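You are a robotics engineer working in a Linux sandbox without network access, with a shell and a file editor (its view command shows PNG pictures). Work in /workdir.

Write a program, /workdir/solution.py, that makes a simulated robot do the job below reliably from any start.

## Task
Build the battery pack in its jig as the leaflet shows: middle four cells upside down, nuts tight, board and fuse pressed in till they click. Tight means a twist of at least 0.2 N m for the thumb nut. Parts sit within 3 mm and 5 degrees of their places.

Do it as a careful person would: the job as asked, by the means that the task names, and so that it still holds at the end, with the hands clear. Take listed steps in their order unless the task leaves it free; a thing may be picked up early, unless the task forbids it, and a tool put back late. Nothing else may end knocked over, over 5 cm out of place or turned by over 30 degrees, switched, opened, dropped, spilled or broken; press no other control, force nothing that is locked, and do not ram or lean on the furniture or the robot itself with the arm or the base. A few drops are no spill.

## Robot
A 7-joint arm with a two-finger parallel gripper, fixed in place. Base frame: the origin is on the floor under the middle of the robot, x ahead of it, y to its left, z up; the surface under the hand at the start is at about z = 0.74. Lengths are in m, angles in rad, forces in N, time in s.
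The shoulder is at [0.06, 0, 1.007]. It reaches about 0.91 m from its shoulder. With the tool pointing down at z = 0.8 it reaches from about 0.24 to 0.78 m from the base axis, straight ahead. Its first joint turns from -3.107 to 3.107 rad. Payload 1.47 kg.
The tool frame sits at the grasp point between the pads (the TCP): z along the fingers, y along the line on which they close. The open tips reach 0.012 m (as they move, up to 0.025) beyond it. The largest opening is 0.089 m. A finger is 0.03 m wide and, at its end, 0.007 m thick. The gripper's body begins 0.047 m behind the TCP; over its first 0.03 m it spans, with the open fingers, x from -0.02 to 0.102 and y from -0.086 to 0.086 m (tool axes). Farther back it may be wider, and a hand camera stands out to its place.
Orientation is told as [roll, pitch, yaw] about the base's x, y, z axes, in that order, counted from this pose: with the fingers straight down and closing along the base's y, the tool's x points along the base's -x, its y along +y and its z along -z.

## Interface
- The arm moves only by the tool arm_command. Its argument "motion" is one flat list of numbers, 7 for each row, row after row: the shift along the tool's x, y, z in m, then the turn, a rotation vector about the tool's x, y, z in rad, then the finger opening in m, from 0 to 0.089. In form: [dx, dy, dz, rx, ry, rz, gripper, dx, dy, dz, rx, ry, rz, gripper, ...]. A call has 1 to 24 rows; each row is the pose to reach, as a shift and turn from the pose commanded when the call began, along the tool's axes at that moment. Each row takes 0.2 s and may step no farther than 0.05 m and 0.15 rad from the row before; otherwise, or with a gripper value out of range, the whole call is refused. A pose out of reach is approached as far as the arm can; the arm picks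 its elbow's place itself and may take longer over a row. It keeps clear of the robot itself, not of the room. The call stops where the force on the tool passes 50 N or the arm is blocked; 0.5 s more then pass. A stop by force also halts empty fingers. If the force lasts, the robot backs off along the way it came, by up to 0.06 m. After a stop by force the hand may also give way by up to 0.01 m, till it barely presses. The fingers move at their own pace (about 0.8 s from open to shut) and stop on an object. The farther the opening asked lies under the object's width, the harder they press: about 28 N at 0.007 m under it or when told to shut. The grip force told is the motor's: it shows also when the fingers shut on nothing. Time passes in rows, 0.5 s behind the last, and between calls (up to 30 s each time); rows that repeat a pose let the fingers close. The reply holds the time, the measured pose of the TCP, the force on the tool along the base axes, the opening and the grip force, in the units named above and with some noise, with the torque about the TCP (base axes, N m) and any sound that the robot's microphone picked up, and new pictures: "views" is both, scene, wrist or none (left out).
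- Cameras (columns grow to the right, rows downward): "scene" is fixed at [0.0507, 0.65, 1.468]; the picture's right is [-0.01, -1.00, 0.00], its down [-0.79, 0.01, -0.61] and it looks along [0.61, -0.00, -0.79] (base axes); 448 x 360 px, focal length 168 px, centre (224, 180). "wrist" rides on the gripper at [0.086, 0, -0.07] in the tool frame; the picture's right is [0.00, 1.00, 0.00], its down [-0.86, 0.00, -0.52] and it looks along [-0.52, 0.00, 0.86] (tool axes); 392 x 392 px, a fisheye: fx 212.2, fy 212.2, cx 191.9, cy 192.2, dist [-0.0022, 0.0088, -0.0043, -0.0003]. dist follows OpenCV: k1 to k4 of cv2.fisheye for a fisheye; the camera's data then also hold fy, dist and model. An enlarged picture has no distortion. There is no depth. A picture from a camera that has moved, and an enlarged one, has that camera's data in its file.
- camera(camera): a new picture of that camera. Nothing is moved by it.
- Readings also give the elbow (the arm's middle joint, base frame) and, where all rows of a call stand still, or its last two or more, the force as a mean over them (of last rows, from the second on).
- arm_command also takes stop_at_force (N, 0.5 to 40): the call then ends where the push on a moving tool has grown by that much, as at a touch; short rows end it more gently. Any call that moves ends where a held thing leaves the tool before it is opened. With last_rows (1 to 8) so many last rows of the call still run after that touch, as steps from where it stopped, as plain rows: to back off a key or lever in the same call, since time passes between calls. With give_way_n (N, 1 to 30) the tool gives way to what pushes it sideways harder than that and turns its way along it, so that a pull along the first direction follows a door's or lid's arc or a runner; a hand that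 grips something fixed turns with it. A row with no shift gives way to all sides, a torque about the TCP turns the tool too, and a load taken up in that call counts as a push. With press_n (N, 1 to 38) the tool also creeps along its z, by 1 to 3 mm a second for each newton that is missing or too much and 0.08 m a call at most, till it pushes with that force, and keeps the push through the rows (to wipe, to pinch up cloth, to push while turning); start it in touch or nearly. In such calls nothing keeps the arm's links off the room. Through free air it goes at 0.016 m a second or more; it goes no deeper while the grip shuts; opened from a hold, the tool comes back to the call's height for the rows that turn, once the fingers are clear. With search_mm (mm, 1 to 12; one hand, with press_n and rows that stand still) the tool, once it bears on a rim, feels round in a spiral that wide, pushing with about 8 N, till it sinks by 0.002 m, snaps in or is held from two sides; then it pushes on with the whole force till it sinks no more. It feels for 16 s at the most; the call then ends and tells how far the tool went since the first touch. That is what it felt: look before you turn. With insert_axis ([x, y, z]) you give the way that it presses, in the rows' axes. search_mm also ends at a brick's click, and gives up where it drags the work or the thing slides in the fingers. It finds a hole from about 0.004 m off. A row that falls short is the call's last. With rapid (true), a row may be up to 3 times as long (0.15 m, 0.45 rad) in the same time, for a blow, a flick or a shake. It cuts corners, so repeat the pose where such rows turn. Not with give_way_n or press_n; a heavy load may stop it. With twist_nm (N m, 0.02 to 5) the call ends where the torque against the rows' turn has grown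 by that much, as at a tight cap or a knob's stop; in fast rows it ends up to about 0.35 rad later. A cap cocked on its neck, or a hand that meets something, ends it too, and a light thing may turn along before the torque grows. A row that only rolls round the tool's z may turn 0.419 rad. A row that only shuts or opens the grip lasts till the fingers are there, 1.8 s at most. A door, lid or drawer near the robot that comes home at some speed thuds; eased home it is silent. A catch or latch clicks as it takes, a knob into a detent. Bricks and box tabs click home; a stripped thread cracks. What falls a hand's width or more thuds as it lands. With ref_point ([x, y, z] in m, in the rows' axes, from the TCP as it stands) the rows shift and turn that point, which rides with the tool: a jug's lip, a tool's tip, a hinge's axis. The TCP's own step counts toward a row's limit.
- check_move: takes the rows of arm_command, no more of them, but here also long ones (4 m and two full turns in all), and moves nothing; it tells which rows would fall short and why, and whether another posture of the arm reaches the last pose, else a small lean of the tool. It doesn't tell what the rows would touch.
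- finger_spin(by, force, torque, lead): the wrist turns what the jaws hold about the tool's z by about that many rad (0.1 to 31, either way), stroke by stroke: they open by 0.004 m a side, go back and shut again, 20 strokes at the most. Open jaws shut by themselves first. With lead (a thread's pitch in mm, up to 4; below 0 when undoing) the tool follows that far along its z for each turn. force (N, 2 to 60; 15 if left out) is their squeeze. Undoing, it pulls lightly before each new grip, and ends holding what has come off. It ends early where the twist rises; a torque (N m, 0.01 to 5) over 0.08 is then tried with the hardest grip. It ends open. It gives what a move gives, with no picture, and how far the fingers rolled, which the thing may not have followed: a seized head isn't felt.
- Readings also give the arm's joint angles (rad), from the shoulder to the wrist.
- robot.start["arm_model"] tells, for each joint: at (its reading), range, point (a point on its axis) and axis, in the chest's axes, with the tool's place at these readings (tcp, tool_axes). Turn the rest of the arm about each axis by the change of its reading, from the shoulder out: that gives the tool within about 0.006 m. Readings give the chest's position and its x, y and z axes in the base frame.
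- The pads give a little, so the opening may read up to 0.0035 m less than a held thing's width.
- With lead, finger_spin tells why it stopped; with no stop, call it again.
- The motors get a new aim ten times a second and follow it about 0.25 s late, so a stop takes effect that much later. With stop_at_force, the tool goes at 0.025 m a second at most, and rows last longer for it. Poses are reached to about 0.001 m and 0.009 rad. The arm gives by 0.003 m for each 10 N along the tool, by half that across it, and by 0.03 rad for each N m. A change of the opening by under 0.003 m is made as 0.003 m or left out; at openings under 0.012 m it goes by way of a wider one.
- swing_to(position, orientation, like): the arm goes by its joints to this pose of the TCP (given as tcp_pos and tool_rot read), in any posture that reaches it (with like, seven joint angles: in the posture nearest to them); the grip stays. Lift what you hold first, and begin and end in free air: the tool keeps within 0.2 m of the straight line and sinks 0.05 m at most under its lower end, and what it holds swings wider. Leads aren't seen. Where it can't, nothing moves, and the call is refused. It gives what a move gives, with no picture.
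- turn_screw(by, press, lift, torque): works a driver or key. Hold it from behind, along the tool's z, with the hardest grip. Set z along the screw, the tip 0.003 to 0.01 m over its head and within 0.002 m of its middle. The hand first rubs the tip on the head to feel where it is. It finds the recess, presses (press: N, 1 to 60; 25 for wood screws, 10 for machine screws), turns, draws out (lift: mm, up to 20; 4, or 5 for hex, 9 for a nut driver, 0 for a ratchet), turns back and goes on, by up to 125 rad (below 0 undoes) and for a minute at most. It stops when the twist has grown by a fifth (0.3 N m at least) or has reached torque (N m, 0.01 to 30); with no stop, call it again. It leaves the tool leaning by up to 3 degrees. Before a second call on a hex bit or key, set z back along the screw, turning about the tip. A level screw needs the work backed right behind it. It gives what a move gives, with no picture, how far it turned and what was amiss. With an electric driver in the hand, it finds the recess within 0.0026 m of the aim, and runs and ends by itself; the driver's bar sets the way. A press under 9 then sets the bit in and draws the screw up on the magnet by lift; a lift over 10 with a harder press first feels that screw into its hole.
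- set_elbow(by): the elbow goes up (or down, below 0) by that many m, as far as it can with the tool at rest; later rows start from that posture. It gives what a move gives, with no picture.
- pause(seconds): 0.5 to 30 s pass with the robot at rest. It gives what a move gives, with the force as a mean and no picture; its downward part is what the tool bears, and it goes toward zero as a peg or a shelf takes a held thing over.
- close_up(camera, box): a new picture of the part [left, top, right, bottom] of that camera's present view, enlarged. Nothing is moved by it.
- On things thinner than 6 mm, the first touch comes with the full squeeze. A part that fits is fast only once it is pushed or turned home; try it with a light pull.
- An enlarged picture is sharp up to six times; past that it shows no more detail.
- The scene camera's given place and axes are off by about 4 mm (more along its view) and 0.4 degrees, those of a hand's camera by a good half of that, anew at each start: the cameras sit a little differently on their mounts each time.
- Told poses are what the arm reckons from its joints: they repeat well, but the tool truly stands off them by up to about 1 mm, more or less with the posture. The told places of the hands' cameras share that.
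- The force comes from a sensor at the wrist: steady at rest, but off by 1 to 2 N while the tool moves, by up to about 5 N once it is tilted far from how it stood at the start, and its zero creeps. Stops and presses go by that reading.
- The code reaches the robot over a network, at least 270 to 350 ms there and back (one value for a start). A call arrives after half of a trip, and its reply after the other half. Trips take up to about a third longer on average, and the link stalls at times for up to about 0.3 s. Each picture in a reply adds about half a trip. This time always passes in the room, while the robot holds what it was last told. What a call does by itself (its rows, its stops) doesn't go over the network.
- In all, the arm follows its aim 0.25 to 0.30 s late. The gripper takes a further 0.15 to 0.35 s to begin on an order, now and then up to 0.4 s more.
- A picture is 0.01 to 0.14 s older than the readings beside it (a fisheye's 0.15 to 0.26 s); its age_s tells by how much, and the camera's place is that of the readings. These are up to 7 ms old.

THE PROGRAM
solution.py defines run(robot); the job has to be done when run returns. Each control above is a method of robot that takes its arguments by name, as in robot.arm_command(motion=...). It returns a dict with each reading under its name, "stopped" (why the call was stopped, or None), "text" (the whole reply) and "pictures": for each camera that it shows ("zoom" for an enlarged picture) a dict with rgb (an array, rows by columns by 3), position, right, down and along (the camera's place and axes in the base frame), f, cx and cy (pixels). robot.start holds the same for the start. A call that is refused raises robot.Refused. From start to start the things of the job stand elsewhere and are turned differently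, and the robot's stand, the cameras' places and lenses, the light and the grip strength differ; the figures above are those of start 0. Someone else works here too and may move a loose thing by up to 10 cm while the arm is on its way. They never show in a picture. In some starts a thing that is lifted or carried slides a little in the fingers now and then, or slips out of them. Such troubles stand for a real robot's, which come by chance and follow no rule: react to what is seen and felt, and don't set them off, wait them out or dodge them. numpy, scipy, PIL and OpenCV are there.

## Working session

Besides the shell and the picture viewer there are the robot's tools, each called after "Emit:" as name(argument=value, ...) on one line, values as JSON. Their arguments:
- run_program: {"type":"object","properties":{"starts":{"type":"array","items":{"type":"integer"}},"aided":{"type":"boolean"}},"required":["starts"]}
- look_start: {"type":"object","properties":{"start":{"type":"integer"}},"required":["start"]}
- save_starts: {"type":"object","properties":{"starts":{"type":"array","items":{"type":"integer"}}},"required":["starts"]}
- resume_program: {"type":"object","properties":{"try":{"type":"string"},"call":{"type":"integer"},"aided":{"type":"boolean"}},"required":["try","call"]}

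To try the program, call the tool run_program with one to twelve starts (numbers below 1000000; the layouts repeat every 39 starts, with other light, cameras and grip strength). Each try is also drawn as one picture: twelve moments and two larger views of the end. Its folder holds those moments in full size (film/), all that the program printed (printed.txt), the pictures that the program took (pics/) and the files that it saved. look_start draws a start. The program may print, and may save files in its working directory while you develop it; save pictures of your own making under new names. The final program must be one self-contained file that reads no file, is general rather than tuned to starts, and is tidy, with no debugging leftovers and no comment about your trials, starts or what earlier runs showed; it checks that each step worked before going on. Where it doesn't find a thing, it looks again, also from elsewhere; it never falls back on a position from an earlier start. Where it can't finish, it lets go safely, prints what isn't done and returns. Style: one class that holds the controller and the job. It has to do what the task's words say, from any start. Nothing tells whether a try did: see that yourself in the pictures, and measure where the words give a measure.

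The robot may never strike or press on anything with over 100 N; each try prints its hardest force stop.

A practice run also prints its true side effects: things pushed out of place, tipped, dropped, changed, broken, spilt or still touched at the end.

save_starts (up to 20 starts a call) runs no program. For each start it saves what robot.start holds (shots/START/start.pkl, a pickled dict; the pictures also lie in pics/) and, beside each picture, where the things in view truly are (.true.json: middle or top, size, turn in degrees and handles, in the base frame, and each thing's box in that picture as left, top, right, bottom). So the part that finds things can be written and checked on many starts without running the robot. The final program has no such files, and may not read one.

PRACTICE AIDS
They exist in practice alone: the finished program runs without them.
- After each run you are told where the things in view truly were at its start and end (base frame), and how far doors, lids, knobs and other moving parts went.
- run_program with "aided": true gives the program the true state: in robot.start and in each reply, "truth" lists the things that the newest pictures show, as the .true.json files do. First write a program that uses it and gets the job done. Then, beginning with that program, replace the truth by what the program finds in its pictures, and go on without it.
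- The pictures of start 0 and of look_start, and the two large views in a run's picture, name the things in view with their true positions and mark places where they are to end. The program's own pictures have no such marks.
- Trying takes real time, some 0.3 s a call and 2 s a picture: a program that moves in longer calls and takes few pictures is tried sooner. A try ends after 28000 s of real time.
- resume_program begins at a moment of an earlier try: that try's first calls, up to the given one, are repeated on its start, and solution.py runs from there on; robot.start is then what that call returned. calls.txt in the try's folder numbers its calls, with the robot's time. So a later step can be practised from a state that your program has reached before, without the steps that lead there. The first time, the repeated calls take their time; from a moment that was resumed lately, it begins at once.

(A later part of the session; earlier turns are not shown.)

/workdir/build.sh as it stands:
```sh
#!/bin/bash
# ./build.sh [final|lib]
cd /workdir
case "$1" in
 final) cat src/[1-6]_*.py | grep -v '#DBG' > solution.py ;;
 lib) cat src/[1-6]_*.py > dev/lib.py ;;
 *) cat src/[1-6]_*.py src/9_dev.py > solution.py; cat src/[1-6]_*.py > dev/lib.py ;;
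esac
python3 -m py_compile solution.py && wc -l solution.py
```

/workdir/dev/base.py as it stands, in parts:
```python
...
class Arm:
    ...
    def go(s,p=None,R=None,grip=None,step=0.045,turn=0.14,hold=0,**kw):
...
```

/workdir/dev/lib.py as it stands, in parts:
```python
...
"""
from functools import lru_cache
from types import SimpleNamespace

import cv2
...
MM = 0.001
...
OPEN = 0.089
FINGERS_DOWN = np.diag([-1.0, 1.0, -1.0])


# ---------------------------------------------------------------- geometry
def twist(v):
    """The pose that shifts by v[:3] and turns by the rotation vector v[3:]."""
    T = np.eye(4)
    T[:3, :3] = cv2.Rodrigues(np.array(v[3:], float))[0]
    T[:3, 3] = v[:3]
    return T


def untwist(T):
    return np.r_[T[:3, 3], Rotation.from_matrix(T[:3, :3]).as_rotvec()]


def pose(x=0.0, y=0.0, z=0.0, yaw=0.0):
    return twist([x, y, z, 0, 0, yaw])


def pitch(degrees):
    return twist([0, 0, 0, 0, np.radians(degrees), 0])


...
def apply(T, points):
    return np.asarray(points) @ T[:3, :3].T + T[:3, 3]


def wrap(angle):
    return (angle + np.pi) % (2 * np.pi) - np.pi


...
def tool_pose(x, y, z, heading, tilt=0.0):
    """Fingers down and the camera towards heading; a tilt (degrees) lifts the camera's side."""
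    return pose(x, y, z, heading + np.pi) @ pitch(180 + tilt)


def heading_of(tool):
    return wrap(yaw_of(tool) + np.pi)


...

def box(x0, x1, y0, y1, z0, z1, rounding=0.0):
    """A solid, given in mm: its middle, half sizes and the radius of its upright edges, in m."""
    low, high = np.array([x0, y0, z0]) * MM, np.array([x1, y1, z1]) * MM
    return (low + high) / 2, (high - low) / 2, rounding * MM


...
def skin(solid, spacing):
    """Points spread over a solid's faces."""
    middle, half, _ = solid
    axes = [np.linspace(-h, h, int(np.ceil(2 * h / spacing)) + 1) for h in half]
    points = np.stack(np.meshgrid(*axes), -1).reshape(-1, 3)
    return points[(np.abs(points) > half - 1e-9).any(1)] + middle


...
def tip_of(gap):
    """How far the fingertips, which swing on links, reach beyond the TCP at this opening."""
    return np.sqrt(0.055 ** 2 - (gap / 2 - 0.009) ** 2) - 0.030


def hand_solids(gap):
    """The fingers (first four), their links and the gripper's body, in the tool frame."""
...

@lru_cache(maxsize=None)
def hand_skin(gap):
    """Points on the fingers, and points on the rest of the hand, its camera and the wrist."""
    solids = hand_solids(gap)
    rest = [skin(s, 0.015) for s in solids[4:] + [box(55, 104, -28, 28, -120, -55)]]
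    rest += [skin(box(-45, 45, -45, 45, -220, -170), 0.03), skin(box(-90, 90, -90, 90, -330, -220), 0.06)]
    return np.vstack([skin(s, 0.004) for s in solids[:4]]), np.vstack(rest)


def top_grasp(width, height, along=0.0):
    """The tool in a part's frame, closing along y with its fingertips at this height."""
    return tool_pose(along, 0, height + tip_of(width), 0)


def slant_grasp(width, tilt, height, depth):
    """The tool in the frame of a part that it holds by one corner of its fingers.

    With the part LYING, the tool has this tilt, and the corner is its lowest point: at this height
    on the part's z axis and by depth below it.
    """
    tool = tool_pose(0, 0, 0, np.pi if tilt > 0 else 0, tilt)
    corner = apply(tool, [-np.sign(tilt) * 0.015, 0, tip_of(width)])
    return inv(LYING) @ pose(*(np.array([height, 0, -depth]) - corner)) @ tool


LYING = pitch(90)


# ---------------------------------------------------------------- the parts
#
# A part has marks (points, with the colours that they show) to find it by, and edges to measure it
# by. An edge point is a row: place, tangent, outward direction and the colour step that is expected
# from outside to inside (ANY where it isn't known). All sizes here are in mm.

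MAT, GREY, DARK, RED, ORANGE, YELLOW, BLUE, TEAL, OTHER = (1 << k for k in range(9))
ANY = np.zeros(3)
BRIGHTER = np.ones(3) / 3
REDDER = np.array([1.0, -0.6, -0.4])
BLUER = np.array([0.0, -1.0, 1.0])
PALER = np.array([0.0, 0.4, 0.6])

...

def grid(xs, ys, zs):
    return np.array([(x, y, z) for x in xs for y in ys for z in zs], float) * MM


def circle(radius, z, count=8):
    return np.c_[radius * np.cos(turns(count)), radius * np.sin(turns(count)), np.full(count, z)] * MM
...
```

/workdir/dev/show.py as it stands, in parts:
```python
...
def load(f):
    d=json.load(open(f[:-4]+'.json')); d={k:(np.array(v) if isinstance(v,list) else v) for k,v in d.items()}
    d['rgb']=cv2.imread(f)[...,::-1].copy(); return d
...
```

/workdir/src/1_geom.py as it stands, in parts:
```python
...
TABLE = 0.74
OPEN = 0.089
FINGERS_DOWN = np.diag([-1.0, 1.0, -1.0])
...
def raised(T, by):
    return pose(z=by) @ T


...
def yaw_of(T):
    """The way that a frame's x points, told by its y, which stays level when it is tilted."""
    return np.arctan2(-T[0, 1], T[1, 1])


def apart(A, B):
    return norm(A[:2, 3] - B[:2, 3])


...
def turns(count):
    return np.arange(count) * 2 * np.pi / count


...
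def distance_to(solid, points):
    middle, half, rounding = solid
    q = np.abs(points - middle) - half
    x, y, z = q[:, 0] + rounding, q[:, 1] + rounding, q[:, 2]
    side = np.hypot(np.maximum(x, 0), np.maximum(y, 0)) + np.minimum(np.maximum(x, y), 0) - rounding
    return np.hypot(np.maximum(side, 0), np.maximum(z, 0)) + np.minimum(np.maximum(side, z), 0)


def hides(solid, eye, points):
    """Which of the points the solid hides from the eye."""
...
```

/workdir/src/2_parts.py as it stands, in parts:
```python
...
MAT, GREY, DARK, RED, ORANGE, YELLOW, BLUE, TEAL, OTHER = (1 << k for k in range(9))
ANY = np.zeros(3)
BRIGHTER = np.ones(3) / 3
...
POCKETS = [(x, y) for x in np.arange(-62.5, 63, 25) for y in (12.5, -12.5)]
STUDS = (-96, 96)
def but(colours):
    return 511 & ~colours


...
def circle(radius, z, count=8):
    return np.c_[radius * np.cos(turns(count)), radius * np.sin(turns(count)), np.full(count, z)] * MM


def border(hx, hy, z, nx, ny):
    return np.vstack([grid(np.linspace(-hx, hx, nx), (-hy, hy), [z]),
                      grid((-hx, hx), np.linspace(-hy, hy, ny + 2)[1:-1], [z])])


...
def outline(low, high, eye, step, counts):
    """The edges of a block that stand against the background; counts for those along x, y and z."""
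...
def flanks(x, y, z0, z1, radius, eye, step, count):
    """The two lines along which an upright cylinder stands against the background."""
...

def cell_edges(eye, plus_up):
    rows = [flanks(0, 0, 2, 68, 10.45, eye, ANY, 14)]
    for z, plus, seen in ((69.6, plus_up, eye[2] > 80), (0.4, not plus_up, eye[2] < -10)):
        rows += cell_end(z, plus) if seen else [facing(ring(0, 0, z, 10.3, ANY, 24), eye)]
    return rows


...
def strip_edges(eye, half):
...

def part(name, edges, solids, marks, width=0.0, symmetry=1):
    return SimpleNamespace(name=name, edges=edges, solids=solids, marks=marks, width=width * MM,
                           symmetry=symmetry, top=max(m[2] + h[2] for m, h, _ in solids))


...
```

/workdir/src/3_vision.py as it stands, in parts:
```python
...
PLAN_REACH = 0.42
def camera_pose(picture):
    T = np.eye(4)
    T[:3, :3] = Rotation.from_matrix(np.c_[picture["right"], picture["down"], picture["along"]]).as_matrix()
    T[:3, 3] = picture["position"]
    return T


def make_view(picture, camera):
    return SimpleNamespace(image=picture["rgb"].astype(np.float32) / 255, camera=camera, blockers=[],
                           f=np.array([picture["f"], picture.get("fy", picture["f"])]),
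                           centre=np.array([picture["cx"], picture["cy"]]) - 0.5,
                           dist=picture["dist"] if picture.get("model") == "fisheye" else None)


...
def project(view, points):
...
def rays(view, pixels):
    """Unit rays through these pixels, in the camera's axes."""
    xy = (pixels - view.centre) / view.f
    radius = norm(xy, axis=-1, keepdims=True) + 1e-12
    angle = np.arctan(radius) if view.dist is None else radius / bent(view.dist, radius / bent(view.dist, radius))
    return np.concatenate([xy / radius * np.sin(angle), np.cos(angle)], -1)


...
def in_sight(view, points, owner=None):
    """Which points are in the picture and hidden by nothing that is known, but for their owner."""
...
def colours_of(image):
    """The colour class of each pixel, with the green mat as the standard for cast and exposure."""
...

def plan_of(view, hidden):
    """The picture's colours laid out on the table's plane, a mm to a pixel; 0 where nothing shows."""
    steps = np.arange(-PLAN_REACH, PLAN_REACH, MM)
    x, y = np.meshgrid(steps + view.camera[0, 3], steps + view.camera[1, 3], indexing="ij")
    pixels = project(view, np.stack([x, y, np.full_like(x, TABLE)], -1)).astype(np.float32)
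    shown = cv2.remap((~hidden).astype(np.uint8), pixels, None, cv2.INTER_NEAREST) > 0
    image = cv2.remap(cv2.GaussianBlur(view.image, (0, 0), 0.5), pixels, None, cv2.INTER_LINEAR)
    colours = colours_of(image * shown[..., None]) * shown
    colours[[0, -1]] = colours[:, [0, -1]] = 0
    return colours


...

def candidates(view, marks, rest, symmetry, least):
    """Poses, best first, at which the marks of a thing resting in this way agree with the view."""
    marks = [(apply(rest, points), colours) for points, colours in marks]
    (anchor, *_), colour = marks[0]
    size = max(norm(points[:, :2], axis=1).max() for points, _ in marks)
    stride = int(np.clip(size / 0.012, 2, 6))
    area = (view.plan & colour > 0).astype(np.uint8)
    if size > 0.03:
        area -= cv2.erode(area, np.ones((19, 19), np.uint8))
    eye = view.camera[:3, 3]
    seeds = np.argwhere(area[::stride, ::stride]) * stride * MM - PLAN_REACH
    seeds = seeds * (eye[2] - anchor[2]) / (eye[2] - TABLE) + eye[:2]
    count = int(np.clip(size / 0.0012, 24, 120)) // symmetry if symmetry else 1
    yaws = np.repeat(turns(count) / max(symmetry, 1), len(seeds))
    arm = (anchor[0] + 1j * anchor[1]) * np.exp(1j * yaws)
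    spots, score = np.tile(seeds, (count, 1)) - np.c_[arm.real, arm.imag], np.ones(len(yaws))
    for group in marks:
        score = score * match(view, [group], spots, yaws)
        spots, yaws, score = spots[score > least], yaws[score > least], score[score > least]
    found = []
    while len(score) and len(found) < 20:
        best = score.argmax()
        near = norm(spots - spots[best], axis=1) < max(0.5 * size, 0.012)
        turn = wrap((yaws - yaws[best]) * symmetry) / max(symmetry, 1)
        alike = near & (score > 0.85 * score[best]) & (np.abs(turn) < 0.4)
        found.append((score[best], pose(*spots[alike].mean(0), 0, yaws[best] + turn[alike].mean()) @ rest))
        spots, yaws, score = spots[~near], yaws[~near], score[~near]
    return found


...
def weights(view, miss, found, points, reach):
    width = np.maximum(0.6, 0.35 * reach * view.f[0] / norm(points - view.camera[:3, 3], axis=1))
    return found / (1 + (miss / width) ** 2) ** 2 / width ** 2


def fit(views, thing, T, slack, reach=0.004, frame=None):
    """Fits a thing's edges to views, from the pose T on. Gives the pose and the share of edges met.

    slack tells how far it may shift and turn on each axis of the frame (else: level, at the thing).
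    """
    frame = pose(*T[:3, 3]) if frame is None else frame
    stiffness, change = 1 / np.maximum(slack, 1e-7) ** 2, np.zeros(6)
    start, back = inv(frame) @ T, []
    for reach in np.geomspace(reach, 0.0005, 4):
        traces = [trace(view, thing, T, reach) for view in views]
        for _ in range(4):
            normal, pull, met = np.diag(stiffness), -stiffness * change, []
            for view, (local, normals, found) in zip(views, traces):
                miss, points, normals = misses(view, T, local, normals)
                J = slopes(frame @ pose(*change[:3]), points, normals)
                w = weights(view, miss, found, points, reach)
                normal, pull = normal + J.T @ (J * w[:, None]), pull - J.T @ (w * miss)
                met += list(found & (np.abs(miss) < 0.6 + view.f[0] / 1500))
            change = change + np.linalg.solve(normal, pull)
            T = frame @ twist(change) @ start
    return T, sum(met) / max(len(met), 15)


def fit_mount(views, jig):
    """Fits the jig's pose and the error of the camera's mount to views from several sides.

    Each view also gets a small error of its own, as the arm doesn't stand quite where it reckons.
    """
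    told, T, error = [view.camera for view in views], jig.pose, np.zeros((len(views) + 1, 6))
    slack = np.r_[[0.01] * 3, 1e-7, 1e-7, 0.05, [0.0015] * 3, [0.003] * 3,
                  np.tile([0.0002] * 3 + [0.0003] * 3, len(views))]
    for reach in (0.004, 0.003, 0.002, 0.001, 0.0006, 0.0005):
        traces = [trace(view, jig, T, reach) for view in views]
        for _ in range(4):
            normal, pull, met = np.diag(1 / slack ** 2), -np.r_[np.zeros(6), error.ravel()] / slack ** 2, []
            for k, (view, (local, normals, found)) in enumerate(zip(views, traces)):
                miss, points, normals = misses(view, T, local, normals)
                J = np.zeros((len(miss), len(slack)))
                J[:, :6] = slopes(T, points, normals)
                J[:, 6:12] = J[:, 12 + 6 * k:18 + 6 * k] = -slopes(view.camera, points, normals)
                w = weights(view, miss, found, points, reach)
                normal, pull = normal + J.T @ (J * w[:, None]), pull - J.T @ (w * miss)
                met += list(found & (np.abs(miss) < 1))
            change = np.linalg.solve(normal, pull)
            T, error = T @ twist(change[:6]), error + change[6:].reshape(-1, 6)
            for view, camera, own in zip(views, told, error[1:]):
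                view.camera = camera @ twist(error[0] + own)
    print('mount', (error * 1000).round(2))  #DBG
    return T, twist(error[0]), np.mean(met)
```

```bash
cd /workdir && python3 - <<'E'
import re
p='src/1_geom.py'; s=open(p).read()
a=s.index('@lru_cache(maxsize=None)\ndef hand_skin')
s=s[:a]+'''@lru_cache(maxsize=None)
def hand_skin(gap):
    """Points on the fingers, and points on the rest of the hand, its camera and the wrist."""
    solids = hand_solids(gap)
    rest = [skin(s, 0.011) for s in solids[4:-1]]
    rest += [skin(s, 0.016) for s in (solids[-1], box(55, 104, -28, 28, -120, -55))]
    rest += [skin(box(-45, 45, -45, 45, -220, -170), 0.03), skin(box(-90, 90, -90, 90, -330, -220), 0.06)]
    return np.vstack([skin(s, 0.004) for s in solids[:4]]), np.vstack(rest)


def top_grasps(width, height, alongs=(0,), headings=(0, np.pi), leans=((0, 0),), frame=np.eye(4)):
    """Grasps from above, with the fingers' lowest point at this height in a frame of the part (mm).

    A grasp is the tool's pose in the part's frame and the width between the pads. A lean is a tilt
    and a roll, in degrees.
    """
    grasps = []
    for (tilt, roll), along, heading in product(leans, alongs, headings):
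        tool = tool_pose(0, 0, 0, heading, tilt) @ twist([0, 0, 0, np.radians(roll), 0, 0])
        tips = apply(tool, grid((-15, 15), (-width / 2, width / 2), [tip_of(width * MM) / MM]))
        shift = np.array([along, 0, height]) * MM - [*tips[:, :2].mean(0), tips[:, 2].min()]
        grasps.append(SimpleNamespace(tool=frame @ pose(*shift) @ tool, width=width * MM))
    return grasps


def slant_grasp(width, tilt, height, depth, frame=np.eye(4)):
    """A grasp by one corner of the fingers, which allows a quarter turn between lying and standing.

    With the part LYING, the tool has this tilt, and the corner is its lowest point: at this height
    on the part's z axis and by depth below it (mm).
    """
    tool = tool_pose(0, 0, 0, np.pi if tilt > 0 else 0, tilt)
    corner = apply(tool, [-np.sign(tilt) * 0.015, 0, tip_of(width * MM)])
    shift = np.array([height, 0, -depth]) * MM - corner
    return SimpleNamespace(tool=frame @ inv(LYING) @ pose(*shift) @ tool, width=width * MM)


LYING = pitch(90)


# ---------------------------------------------------------------- the arm

def arm_of(start):
    """The arm's joints and its tool, in the base frame, at the readings of the arm's model."""
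    model, chest, tool = start["arm_model"], pose(*start["chest position"]), np.eye(4)
    chest[:3, :3] = Rotation.from_matrix(np.transpose(start["chest axes"])).as_matrix()
    tool[:3, :3], tool[:3, 3] = Rotation.from_matrix(np.transpose(model["tool_axes"])).as_matrix(), model["tcp"]
    return SimpleNamespace(at=np.array(model["at"]), range=np.array(model["range"]), tool=chest @ tool,
                           points=apply(chest, model["point"]), axes=model["axis"] @ chest[:3, :3].T)


def forward(arm, joints):
    """The tool's pose at these joint angles, and a point and the direction of each joint's axis."""
    T, points, axes = np.eye(4), [], []
    for point, axis, angle in zip(arm.points, arm.axes, joints - arm.at):
        points.append(apply(T, point))
        axes.append(T[:3, :3] @ axis)
        step = twist([0, 0, 0, *axis * angle])
        step[:3, 3] = point - step[:3, :3] @ point
        T = T @ step
    return T @ arm.tool, np.array(points), np.array(axes)


def posture(arm, tool):
    """Joint angles for a pose, elbow up and well within the joints' ranges; None if there are none."""
    wrist = apply(tool, [0, 0, -0.25]) - arm.points[1]
    if norm(wrist) > 0.74 or norm(wrist[:2]) < 0.2:
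        return None
    azimuth = np.arctan2(wrist[1], wrist[0])
    joints = np.array([azimuth, 0.1, 0, 1.9, 0, 1.1, wrap(azimuth - heading_of(tool))])
    for round_ in range(40):
        reached, points, axes = forward(arm, joints)
        error = np.r_[tool[:3, 3] - reached[:3, 3], 0.3 * untwist(tool @ inv(reached))[3:]]
        J = np.r_[np.cross(axes, reached[:3, 3] - points).T, 0.3 * axes.T]
        solve = J.T @ inv(J @ J.T + 1e-4 * np.eye(6))
        ease = -joints * [0, 0, 0.5, 0, 0.1, 0, 0] * (round_ < 25)
        step = solve @ (error - J @ ease) + ease
        joints += step * min(1, 0.4 / (np.abs(step).max() + 1e-9))
        joints[6] = wrap(joints[6])
        if np.abs(step).max() < 0.003:
            break
    within = (joints > arm.range[:, 0] + 0.15).all() and (joints < arm.range[:, 1] - 0.15).all()
    return joints if norm(error) < MM and within and joints[3] > STRAIGHT_ELBOW + 0.25 else None
'''
s=s.replace('from functools import lru_cache\n','from functools import lru_cache\nfrom itertools import product\n')
s=s.replace('FINGERS_DOWN = np.diag([-1.0, 1.0, -1.0])\n','FINGERS_DOWN = np.diag([-1.0, 1.0, -1.0])\nSTRAIGHT_ELBOW = 0.4\n')
s=s.replace('''def box(x0''','''def grid(xs, ys, zs):
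    return np.array(list(product(xs, ys, zs)), float) * MM


def box(x0''')
open(p,'w').write(s)
p='src/2_parts.py'; s=open(p).read()
s=s.replace('''def grid(xs, ys, zs):
    return np.array([(x, y, z) for x in xs for y in ys for z in zs], float) * MM


''','')
open(p,'w').write(s)
E
./build.sh lib; python3 - <<'E'
import sys,pickle,time; sys.path.insert(0,'/workdir/dev')
from lib import *
np.set_printoptions(suppress=True,linewidth=200,precision=2)
arm=arm_of(pickle.load(open('/workdir/shots/0/start.pkl','rb')))
for j4 in (0.2,0.3,0.4,0.5,0.65):
    T,P,A=forward(arm,np.array([0,1.0,0,j4,0,0,0])); print(j4,norm(P[5]-P[1]).round(4))
t0=time.time(); n=0
for tilt,z in ((0,0.77),(0,0.9),(12,0.77),(24,0.77),(-30,0.83),(60,0.77),(60,0.9),(-30,0.95)):
    print('tilt',tilt,'z',z)
    for r in (0.3,0.36,0.42,0.5,0.6,0.7,0.72,0.76,0.8):
        row=[]
        for h in (0,45,90,135,160,180):
            q=posture(arm,tool_pose(0.06+r*.707,r*.707,z,np.radians(45+h),tilt)); n+=1
            row.append('         -          ' if q is None else '%4.1f %4.1f %4.1f %4.1f '%(q[2],q[4],q[5],q[6]))
        print('  %.2f'%r,'|'.join(row))
print((time.time()-t0)/n)
E
```

```text
135 solution.py
0.2 0.6456
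0.3 0.648
0.4 0.6488
0.5 0.648
0.65 0.6438
tilt 0 z 0.77
  0.30 -0.0 -0.0  0.4 -0.0 | 0.0 -0.0  0.4 -0.8 | 0.0 -0.0  0.4 -1.6 |-0.0 -0.0  0.4 -2.4 |-0.0 -0.0  0.4 -2.8 |         -          
  0.36 -0.0  0.0  0.4 -0.0 | 0.0 -0.0  0.4 -0.8 | 0.0  0.0  0.4 -1.6 |-0.0  0.0  0.4 -2.4 |-0.0  0.0  0.4 -2.8 |         -          
  0.42 -0.0 -0.0  0.5 -0.0 | 0.0 -0.0  0.5 -0.8 | 0.0 -0.0  0.5 -1.6 |-0.0  0.0  0.5 -2.4 |-0.0  0.0  0.5 -2.8 |         -          
  0.50  0.0 -0.0  0.6 -0.0 | 0.0 -0.0  0.6 -0.8 | 0.0 -0.0  0.6 -1.6 |-0.0 -0.0  0.6 -2.4 |-0.0  0.0  0.6 -2.8 |         -          
  0.60 -0.0 -0.0  0.8 -0.0 | 0.0 -0.0  0.8 -0.8 | 0.0 -0.0  0.8 -1.6 |-0.0 -0.0  0.8 -2.4 |-0.0 -0.0  0.8 -2.8 |         -          
  0.70 -0.0 -0.0  1.1  0.0 |-0.0 -0.0  1.1 -0.8 |-0.0 -0.0  1.1 -1.6 |-0.0 -0.0  1.1 -2.4 |-0.0 -0.0  1.1 -2.8 |         -          
  0.72          -          |         -          |         -          |         -          |         -          |         -          
  0.76          -          |         -          |         -          |         -          |         -          |         -          
  0.80          -          |         -          |         -          |         -          |         -          |         -          
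tilt 0 z 0.9
  0.30 -0.0 -0.0  0.9 -0.0 | 0.0 -0.0  0.9 -0.8 | 0.0 -0.0  0.9 -1.6 |-0.0 -0.0  0.9 -2.4 |-0.0 -0.0  0.9 -2.8 |         -          
  0.36 -0.0 -0.0  0.9 -0.0 | 0.0 -0.0  0.9 -0.8 | 0.0 -0.0  0.9 -1.6 |-0.0 -0.0  0.9 -2.4 |-0.0 -0.0  0.9 -2.8 |         -          
  0.42 -0.0 -0.0  0.9 -0.0 | 0.0 -0.0  0.9 -0.8 | 0.0 -0.0  0.9 -1.6 |-0.0 -0.0  0.9 -2.4 |-0.0 -0.0  0.9 -2.8 |         -          
  0.50 -0.0 -0.0  0.9 -0.0 | 0.0 -0.0  0.9 -0.8 | 0.0 -0.0  0.9 -1.6 |-0.0 -0.0  0.9 -2.4 |-0.0 -0.0  0.9 -2.8 |         -          
  0.60  0.0 -0.0  1.1 -0.0 | 0.0 -0.0  1.1 -0.8 | 0.0 -0.0  1.1 -1.6 | 0.0 -0.0  1.1 -2.4 |-0.0 -0.0  1.1 -2.8 |         -          
  0.70 -0.0 -0.0  1.4  0.0 |-0.0 -0.0  1.4 -0.8 |-0.0 -0.0  1.4 -1.6 |-0.0 -0.0  1.4 -2.4 |-0.0 -0.0  1.4 -2.8 |         -          
  0.72          -          |         -          |         -          |         -          |         -          |         -          
  0.76          -          |         -          |         -          |         -          |         -          |         -          
  0.80          -          |         -          |         -          |         -          |         -          |         -          
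tilt 12 z 0.77
  0.30          -          |-0.1  0.6  0.2 -1.4 |-0.0  0.5  0.5 -2.1 | 0.0  0.2  0.6 -2.6 |         -          |         -          
  0.36 -0.0  0.0  0.1 -0.0 | 0.0  0.6  0.3 -1.3 | 0.0  0.4  0.5 -2.0 | 0.0  0.2  0.7 -2.6 | 0.0  0.1  0.7 -2.9 |         -          
  0.42  0.0  0.0  0.2 -0.0 | 0.1  0.5  0.3 -1.2 | 0.0  0.4  0.6 -2.0 | 0.0  0.2  0.7 -2.6 | 0.0  0.1  0.8 -2.9 |         -          
  0.50  0.0  0.0  0.3 -0.0 | 0.1  0.3  0.4 -1.1 | 0.1  0.3  0.6 -1.9 | 0.0  0.2  0.9 -2.5 | 0.0  0.1  0.9 -2.9 |         -          
  0.60  0.0  0.0  0.4 -0.0 | 0.1  0.2  0.6 -1.0 | 0.1  0.2  0.8 -1.8 | 0.0  0.1  1.1 -2.5 | 0.0  0.1  1.1 -2.8 |         -          
  0.70 -0.0  0.0  0.7 -0.0 | 0.0  0.2  0.8 -0.9 | 0.0  0.2  1.1 -1.7 |         -          |         -          |         -          
  0.72 -0.0  0.0  0.7 -0.0 | 0.0  0.2  0.9 -0.9 |         -          |         -          |         -          |         -          
  0.76 -0.0  0.0  0.9 -0.0 |         -          |         -          |         -          |         -          |         -          
  0.80          -          |         -          |         -          |         -          |         -          |         -          
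tilt 24 z 0.77
  0.30          -          |-0.0  1.4  0.3 -2.1 |-0.0  0.7  0.6 -2.4 | 0.0  0.3  0.8 -2.8 |         -          |         -          
  0.36 -0.0 -0.0 -0.3  0.0 | 0.0  1.3  0.3 -2.0 | 0.0  0.7  0.7 -2.3 | 0.0  0.3  0.9 -2.7 |         -          |         -          
  0.42  0.0  0.0 -0.2 -0.0 | 0.1  1.2  0.3 -1.9 | 0.1  0.7  0.7 -2.3 | 0.0  0.3  1.0 -2.7 |         -          |         -          
  0.50  0.0  0.0 -0.1 -0.0 | 0.1  0.9  0.3 -1.7 | 0.1  0.6  0.8 -2.2 | 0.0  0.3  1.1 -2.6 |         -          |         -          
  0.60  0.0  0.0  0.1 -0.0 | 0.1  0.6  0.4 -1.4 | 0.1  0.5  0.9 -2.0 | 0.0  0.2  1.4 -2.5 | 0.0  0.1  1.5 -2.9 |         -          
  0.70  0.0  0.0  0.3 -0.0 | 0.1  0.4  0.6 -1.2 | 0.1  0.4  1.2 -1.8 |         -          |         -          |         -          
  0.72  0.0  0.0  0.3 -0.0 | 0.1  0.4  0.6 -1.2 |         -          |         -          |         -          |         -          
  0.76  0.0  0.0  0.5 -0.0 | 0.1  0.3  0.8 -1.1 |         -          |         -          |         -          |         -          
  0.80 -0.0  0.0  0.7 -0.0 |         -          |         -          |         -          |         -          |         -          
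tilt -30 z 0.83
  0.30 -0.0 -0.0  1.2 -0.0 |-0.0 -0.3  1.1 -0.4 | 0.0 -0.7  0.9 -0.8 |         -          |         -          |         -          
  0.36 -0.0 -0.0  1.3 -0.0 |-0.0 -0.3  1.2 -0.4 |-0.0 -0.7  0.9 -0.8 | 0.1 -1.1  0.4 -1.3 | 0.7 -0.7 -0.1 -2.1 |         -          
  0.42  0.0 -0.0  1.4  0.0 |-0.0 -0.3  1.2 -0.5 |-0.0 -0.7  0.9 -0.9 | 0.0 -1.1  0.4 -1.3 | 0.0 -1.4  0.1 -1.5 |         -          
  0.50  0.0 -0.0  1.5  0.0 |-0.0 -0.3  1.4 -0.5 |-0.1 -0.6  1.0 -1.0 |-0.1 -1.0  0.5 -1.4 |-0.1 -1.2  0.1 -1.7 |         -          
  0.60          -          |-0.0 -0.3  1.6 -0.6 |-0.1 -0.5  1.1 -1.1 |-0.1 -0.8  0.5 -1.6 |-0.2 -0.7  0.2 -2.2 |         -          
  0.70          -          |         -          |-0.1 -0.4  1.4 -1.3 |-0.1 -0.6  0.6 -1.8 |-0.1 -0.4  0.3 -2.4 |         -          
  0.72          -          |         -          |         -          |-0.1 -0.5  0.7 -1.9 |-0.1 -0.3  0.4 -2.5 |         -          
  0.76          -          |         -          |         -          |-0.1 -0.5  0.8 -2.0 |-0.1 -0.3  0.5 -2.5 |         -          
  0.80          -          |         -          |         -          |         -          |-0.1 -0.2  0.6 -2.6 |         -          
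tilt 60 z 0.77
  0.30          -          |         -          | 0.0  0.9  1.2 -2.9 |         -          |         -          |         -          
  0.36          -          |         -          | 0.1  0.9  1.2 -2.8 | 0.0  0.4  1.6 -2.8 |         -          |         -          
  0.42 -0.0 -0.0 -1.5  0.0 | 0.0  1.8  1.0 -2.9 | 0.1  0.9  1.3 -2.7 | 0.0  0.4  1.7 -2.8 |         -          |         -          
  0.50 -0.0 -0.0 -1.3  0.0 | 0.1  1.8  0.9 -2.7 | 0.1  0.9  1.3 -2.5 | 0.1  0.4  1.9 -2.6 |         -          |         -          
  0.60  0.0 -0.0 -1.0 -0.0 | 0.1  1.8  0.8 -2.6 | 0.1  0.9  1.4 -2.3 |         -          |         -          |         -          
  0.70  0.0 -0.0 -0.7 -0.0 | 0.2  1.6  0.7 -2.3 |         -          |         -          |         -          |         -          
  0.72  0.0 -0.0 -0.7 -0.0 | 0.2  1.5  0.7 -2.3 |         -          |         -          |         -          |         -          
  0.76  0.0 -0.0 -0.6 -0.0 | 0.2  1.4  0.7 -2.1 |         -          |         -          |         -          |         -          
  0.80  0.0 -0.0 -0.4 -0.0 | 0.2  1.2  0.7 -1.9 |         -          |         -          |         -          |         -          
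tilt 60 z 0.9
  0.30          -          |         -          | 0.0  0.8  1.5 -2.6 | 0.0  0.4  1.8 -2.8 |         -          |         -          
  0.36          -          |-0.1  1.5  1.0 -2.4 | 0.0  0.9  1.5 -2.5 | 0.0  0.4  1.8 -2.8 |         -          |         -          
  0.42          -          |-0.0  1.6  0.9 -2.4 | 0.0  0.9  1.5 -2.5 | 0.0  0.5  1.9 -2.7 |         -          |         -          
  0.50 -0.0 -0.0 -0.9  0.0 | 0.0  1.6  0.9 -2.4 | 0.1  0.9  1.5 -2.4 | 0.1  0.5  2.1 -2.5 |         -          |         -          
  0.60  0.0  0.0 -0.7 -0.0 | 0.1  1.6  0.8 -2.3 | 0.1  0.9  1.5 -2.2 |         -          |         -          |         -          
  0.70  0.0  0.0 -0.5 -0.0 | 0.1  1.4  0.7 -2.1 |         -          |         -          |         -          |         -          
  0.72  0.0  0.0 -0.5 -0.0 | 0.2  1.4  0.7 -2.0 |         -          |         -          |         -          |         -          
  0.76  0.0  0.0 -0.4 -0.0 | 0.2  1.3  0.7 -1.9 |         -          |         -          |         -          |         -          
  0.80  0.0  0.0 -0.3 -0.0 | 0.2  1.1  0.7 -1.7 |         -          |         -          |         -          |         -          
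tilt -30 z 0.95
  0.30 -0.0 -0.0  1.6 -0.0 |-0.0 -0.3  1.5 -0.5 | 0.0 -0.5  1.3 -1.0 | 0.1 -0.5  0.9 -1.8 |         -          |         -          
  0.36 -0.0 -0.0  1.6 -0.0 |-0.0 -0.3  1.5 -0.5 | 0.0 -0.5  1.2 -1.0 | 0.1 -0.6  0.8 -1.8 | 0.1 -0.3  0.5 -2.5 |         -          
  0.42  0.0 -0.0  1.7  0.0 |-0.0 -0.3  1.5 -0.5 |-0.0 -0.5  1.2 -1.1 | 0.0 -0.6  0.7 -1.8 | 0.1 -0.4  0.4 -2.4 |         -          
  0.50  0.0 -0.0  1.8  0.0 |-0.0 -0.3  1.6 -0.6 |-0.0 -0.5  1.2 -1.1 | 0.0 -0.7  0.7 -1.8 | 0.0 -0.5  0.4 -2.4 |         -          
  0.60          -          |         -          |-0.1 -0.5  1.3 -1.2 |-0.0 -0.6  0.7 -1.8 |-0.0 -0.4  0.4 -2.4 |         -          
  0.70          -          |         -          |         -          |-0.1 -0.5  0.8 -2.0 |-0.1 -0.3  0.6 -2.5 |         -          
  0.72          -          |         -          |         -          |-0.1 -0.5  0.9 -2.0 |-0.1 -0.3  0.6 -2.6 |         -          
  0.76          -          |         -          |         -          |-0.1 -0.4  1.0 -2.1 |-0.1 -0.2  0.7 -2.6 |         -          
  0.80          -          |         -          |         -          |         -          |-0.0 -0.2  0.8 -2.6 |         -          
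0.0015692699838567663
```

```bash
cd /workdir && python3 - <<'E'
p='src/2_parts.py'; s=open(p).read()
s=s[:s.index('def part(name')]
s=s.replace('''def cell_edges(eye, plus_up):
    rows = [flanks(0, 0, 2, 68, 10.45, eye, ANY, 14)]
    for z, plus, seen in ((69.6, plus_up, eye[2] > 80), (0.4, not plus_up, eye[2] < -10)):''','''def cell_edges(eye):
    rows = [flanks(0, 0, 2, 68, 10.45, eye, ANY, 14)]
    for z, plus, seen in ((69.6, True, eye[2] > 80), (0.4, False, eye[2] < -10)):''')
s+='''def part(name, edges, solids, marks, symmetry=1, rest=np.eye(4), grasps=(), rough=()):
    """A kind of thing, resting in one way.

    symmetry is the number of equal turns about its z (0 where it is round), and rest its pose over
    the surface. Its grasps serve to put it into the pack, the rough ones only to move it about.
    """
    return SimpleNamespace(name=name, edges=edges, solids=solids, marks=marks, symmetry=symmetry, rest=rest,
                           grasps=list(grasps), rough=list(rough),
                           skin=np.vstack([skin(solid, 0.011) for solid in solids]))


def strip(name, half):
    return part(name, lambda eye: strip_edges(eye, half),
                [box(-half, half, -24, 24, 0, 1.5), box(-8, 8, -1, 1, 0, 20)],
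                [(border(half - 4, 20, 1.5, int(half / 5), 3), ORANGE),
                 (grid((-half - 4, half + 4), (-16, -8, 0, 8, 16), [1.5]), but(ORANGE)),
                 (grid(np.linspace(6 - half, half - 6, 6), (-28, 28), [1.5]), but(ORANGE))], 2,
                grasps=top_grasps(2, 7, leans=TILTS), rough=top_grasps(16, 4, leans=TILTS, frame=CROSSWISE))


def cell(name, marks, **more):
    return part(name, cell_edges, [box(-10.5, 10.5, -10.5, 10.5, 0, 70, 10.5)], marks, 0, **more)


TILTS = [(tilt, 0) for tilt in (0, 10, -10, 20, -20, 30)]
ROLLS = [(tilt, roll) for roll in (4, -4, 8, -8) for tilt in (0, 12, -12, 24)]
CROSSWISE = pose(yaw=np.pi / 2)
UPSIDE_DOWN = pose(z=0.07) @ pitch(180)
CELL_LYING = pose(z=0.0105) @ LYING @ pose(z=-0.035)
FUSE_LYING = pose(z=0.0022) @ pitch(87.5) @ pose(z=-0.012)
PLUS_END = [slant_grasp(21, tilt, 61, 7) for tilt in (60, 50, 65)]
MINUS_END = [slant_grasp(21, tilt, 61, 7, UPSIDE_DOWN) for tilt in (60, 50, 65)]

LEAFLET = part("leaflet", leaflet_edges,
               [box(-218, 218, 0.53 * z - 1, 160, z, z + 30) for z in range(0, 270, 30)],
               [(grid(np.linspace(-190, 190, 9), [4], [8]), GREY),
                (np.vstack([grid((-207, 207), [0.53 * z], [z]) for z in (15, 35, 55, 75)]), GREY),
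                (grid(np.linspace(-200, 200, 11), [-14], [0]), MAT),
                (np.vstack([grid((-230, 230), [0.53 * z - 4], [z]) for z in (5, 20, 35)]), MAT)])
JIG = part("jig", jig_edges,
           [box(-140, 140, -40, 40, -8, 5), box(-120, 120, -37, 37, 0, 12), box(-112, 112, -28, 28, 0, 26),
            *[box(x - 6, x + 6, -6, 6, 0, 63, 6) for x in STUDS],
            *[box(x - 3, x + 3, -3, 3, 0, 93, 3) for x in STUDS]],
           [(grid([107.5], (-20, -14, 14, 20), [26]), RED),
            (grid((-104, -84, 84), (-20, -14, 14, 20), [26]), DARK),
            (grid((-132, 132), (-14, -7, 7, 14), [0]), GREY),
            (grid((-90, -45, 0, 45, 90), (-56, 56), [5]), but(DARK))], rest=pose(z=0.008))
TRAY = part("tray", lambda eye: [outline((-87, -66, 0), (87, 66, 21), eye, BRIGHTER, (20, 16, 0))],
            [box(-87, 87, -66, 66, 0, 21)],
            [(border(82, 61, 21, 7, 4), GREY | TEAL), (grid((-42, 0, 42), (-21, 21), [21]), but(MAT)),
             (grid((-98, 98), (-40, -20, 0, 20, 40), [10]), but(GREY)),
             (grid((-60, -30, 0, 30, 60), (-77, 77), [10]), but(GREY))], 2)
REST = part("lid rest", lambda eye: [outline((-90, -20, -18), (150, 20, 0), eye, BRIGHTER, (24, 6, 0))],
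            [box(-90, 150, -20, 20, -18, 0), box(115, 150, -20, 20, 0, 8)],
            [(grid(np.linspace(-84, 144, 12), (-14, 0, 14), [0]), GREY),
             (grid(np.linspace(-80, 140, 8), (-26, 26), [-5]), but(GREY)),
             (grid((-98, 158), (-10, 0, 10), [-5]), but(GREY))], rest=pose(z=0.018))
CELL = cell("cell", [(circle(7, 70), RED), (circle(1.5, 70, 4), GREY), (circle(13.5, 70), but(RED))],
            grasps=top_grasps(21, 59, headings=[0]) + top_grasps(21, 56, headings=[0], leans=TILTS[1::2]))
LYING_CELL = cell("lying cell", [(grid([-9], (-5, 5), np.linspace(6, 64, 8)), TEAL),
                                 (grid([0], (-15, 15), np.linspace(6, 64, 6)), but(TEAL)),
                                 (grid([0], (-4, 4), (-9, 79)), but(TEAL))],
                  rest=CELL_LYING, rough=top_grasps(21, 3, leans=TILTS + ROLLS, frame=inv(CELL_LYING)))
UPPER = part("upper cell holder", upper_edges, [box(-112, 112, -28, 28, 0, 14)],
             [(grid([107.5], (-20, -10, 0, 10, 20), [14]), RED),
              (grid((-106, -85, 85), (-21, -12, 12, 21), [14]), GREY),
              (grid((-50, -25, 0, 50), [0], [9]), GREY), (border(121, 37, 7, 8, 2), but(GREY))],
             grasps=top_grasps(56, 2, (0, 20, -20, 40, -40), leans=TILTS[:3] + ROLLS),
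             rough=top_grasps(56, 2, (60, -60), leans=TILTS))
LID = part("clamp lid", lid_edges, [box(-112, 112, -28, 28, 0, 5)],
           [(grid([108], (-20, -10, 0, 10, 20), [5]), RED),
            (grid(np.linspace(-106, 96, 8), (-21, 21), [5]), YELLOW), (border(119, 35, 3, 8, 2), but(YELLOW))],
           grasps=top_grasps(56, -3, (0, 20, -20, 40, -40)) + top_grasps(56, 0.8, (0, 20, -20))
           + top_grasps(56, -6, (0, 30, -30), leans=TILTS[1:3] + ROLLS))
BOARD = part("circuit board", board_edges,
             [box(-52, 52, -22, 22, 0, 5.6), box(-23, 1, -13.1, 13.1, 0, 18.8), box(9.5, 19.5, -12, 12, 0, 14.8)],
             [(np.vstack([grid((-47, -36, 36, 47), (-17, 17), [5.6]), grid((-48, 48), (-10, 10), [5.6])]), BLUE),
              (grid((-19, -11, -3), (-9, 0, 9), [17]), GREY), (grid([14.5], (-8, -3, 3, 8), [14.8]), DARK),
              (border(57, 27, 4, 6, 2), but(BLUE))],
             grasps=top_grasps(26.2, 8, [-11], leans=TILTS),
             rough=top_grasps(42.5, 9, leans=TILTS[3:], frame=pose(-0.0018) @ CROSSWISE)
             + top_grasps(26.2, 7.5, [-11], leans=ROLLS))
LONG_STRIP, SHORT_STRIP = strip("long copper strip", 48.2), strip("short copper strip", 23.2)
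NUT = part("thumb nut", nut_edges, [box(-13, 13, -13, 13, 0, 15, 13)],
           [(circle(8.5, 15, 10), YELLOW), (circle(17, 15, 10), but(YELLOW | GREY))], 0,
           grasps=top_grasps(26, 4, headings=[0]), rough=top_grasps(26, 2, headings=[0], leans=TILTS[1:]))
FUSE = part("fuse", fuse_edges, [box(-2.8, 2.8, -9.6, 9.6, 6.5, 19), box(-0.4, 0.4, -7.3, 7.3, 0, 6.5)],
            [(grid([-2], (-6.5, 0, 6.5), (9, 12.5, 16.5)), ORANGE), (grid([0], (-4.6, 4.6), (1.8, 3.6)), GREY),
             (np.vstack([grid([0], (-13.5, 13.5), (9, 16)), grid([0], (-5, 5), (1.5, 23))]), but(ORANGE))],
            2, FUSE_LYING, [slant_grasp(19, tilt, 13.5, 1.3) for tilt in (62, 57)],
            top_grasps(19, 0.8, (0, 8, -8), leans=TILTS, frame=inv(FUSE_LYING)))

# Things are sought in this order: what may hide or carry another comes first.
SOUGHT = [LEAFLET, JIG, TRAY, CELL, UPPER, LID, REST, BOARD, LYING_CELL, LONG_STRIP, SHORT_STRIP, NUT, FUSE]
'''
open(p,'w').write(s)

p='src/3_vision.py'; s=open(p).read()
s=s.replace('''def candidates(view, marks, rest, symmetry, least):
    """Poses, best first, at which the marks of a thing resting in this way agree with the view."""
    marks = [(apply(rest, points), colours) for points, colours in marks]
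''','''def candidates(view, part, height, least):
    """Poses, best first, at which the marks of a part resting at this height agree with the view."""
    rest, symmetry = raised(part.rest, height), part.symmetry if upright(part.rest) else 1
    marks = [(apply(rest, points), colours) for points, colours in part.marks]
''')
s=s.replace("start, back = inv(frame) @ T, []","start = inv(frame) @ T")
s=s.replace('''                w = weights(view, miss, found, points, reach)
                normal, pull = normal + J.T @ (J * w[:, None]), pull - J.T @ (w * miss)
                met += list(found & (np.abs(miss) < 0.6 + view.f[0] / 1500))''','''                w = weights(view, miss, found, points, reach) * min(1, 12 / max(len(miss), 1))
                normal, pull = normal + J.T @ (J * w[:, None]), pull - J.T @ (w * miss)
                met += list(found & (np.abs(miss) < 0.6 + view.f[0] / 1000))''')
s=s.replace('''    width = np.maximum(0.6, 0.35 * reach * view.f[0] / norm(points - view.camera[:3, 3], axis=1))''','''    width = np.maximum(0.6, 0.35 * reach * view.f[0] / norm(points - view.camera[:3, 3], axis=1))''')
s=s.replace("    print('mount', (error * 1000).round(2))  #DBG\n","    print('mount', (error[0] * 1000).round(2), 'own', np.abs(error[1:] * 1000).max(0).round(2))  #DBG\n")
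open(p,'w').write(s)
p='src/1_geom.py'; s=open(p).read()
s=s.replace('''def apart(A, B):''','''def upright(T):
    return abs(T[2, 2]) > 0.9


def angle_between(A, B):
    return np.arccos(np.clip(((A[:3, :3] * B[:3, :3]).sum() - 1) / 2, -1, 1))


def apart(A, B):''')
open(p,'w').write(s)
E
cat > src/4_arm.py <<'E'


# ---------------------------------------------------------------- the job

CRUISE = TABLE + 0.135
HOVER = 0.06
SPARE = 0.013
MAP_STEP, MAP_REACH = 0.004, 1.1
FIXED = (LEAFLET, JIG, TRAY, REST)
ON_SURFACE = [0.01, 0.01, 0.0002, 0.002, 0.002, 0.2]
ANYHOW = [0.005, 0.005, 0.005, 0.1, 0.1, 0.2]
IN_PLACE = [0.0005, 0.0005, 0.0005, 0.004, 0.004, 0.01]


class PackBuilder:
    """Drives the arm, keeps a map of the things on the table and builds the pack.

    A step that doesn't work out raises RuntimeError and is then tried again.
    """

    def __init__(self, robot):
        self.robot, self.arm = robot, arm_of(robot.start)
        self.things, self.ghosts, self.shunned = [], [], []
        self.jig = self.held = self.grasp = None
        self.mat = np.zeros((round(2 * MAP_REACH / MAP_STEP),) * 2, bool)
        self.note(robot.start)
        self.aim, self.opening = self.tool, OPEN
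        self.lens = robot.start["pictures"]["wrist"]
        self.mount, self.mount_error = inv(self.tool) @ camera_pose(self.lens), np.eye(4)

    # ------------------------------------------------------------ moving

    def note(self, reply):
        self.tool = pose(*reply["tcp_pos"])
        self.tool[:3, :3] = Rotation.from_euler("xyz", reply["tool_rot"]).as_matrix() @ FINGERS_DOWN
        self.joints, self.gap = np.array(reply["joint angles"]), reply["finger_gap"]
        if self.held:
            self.held.pose = self.tool @ inv(self.grasp.tool)
        return reply

    def call(self, control, **arguments):
        """Runs one of the robot's controls that move, and keeps track of the pose it then aims at."""
        try:
            reply = self.note(getattr(self.robot, control)(**arguments))
        except self.robot.Refused as refusal:
            raise RuntimeError(f"{control} was refused: {refusal}") from None
        return reply

    def follow(self, way, **options):
        """Goes through these poses, a row for each. Gives the reply; "stopped" tells of a stop."""
        for first in range(0, len(way), 24):
            rows = [[*untwist(inv(self.aim) @ T), self.opening] for T in way[first:first + 24]]
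            reply = self.call("arm_command", motion=np.ravel(rows).tolist(), **options)
            self.aim = way[first + len(rows) - 1]
            if reply["stopped"] or norm(self.aim[:3, 3] - self.tool[:3, 3]) > 0.002:
                self.aim = self.tool
            if reply["stopped"]:
                break
        if self.held and (self.gap < self.grasp.width - 0.005 or "left the tool" in (reply["stopped"] or "")):
            self.things.remove(self.held)
            name, self.held = self.held.part.name, None
            raise RuntimeError(f"the {name} slipped out of the fingers")
        return reply

    def line(self, start, goal, pace):
        step = untwist(inv(start) @ goal)
        count = int(np.ceil(max(norm(step[:3]) / pace, norm(step[3:]) / 0.12, 0.5)))
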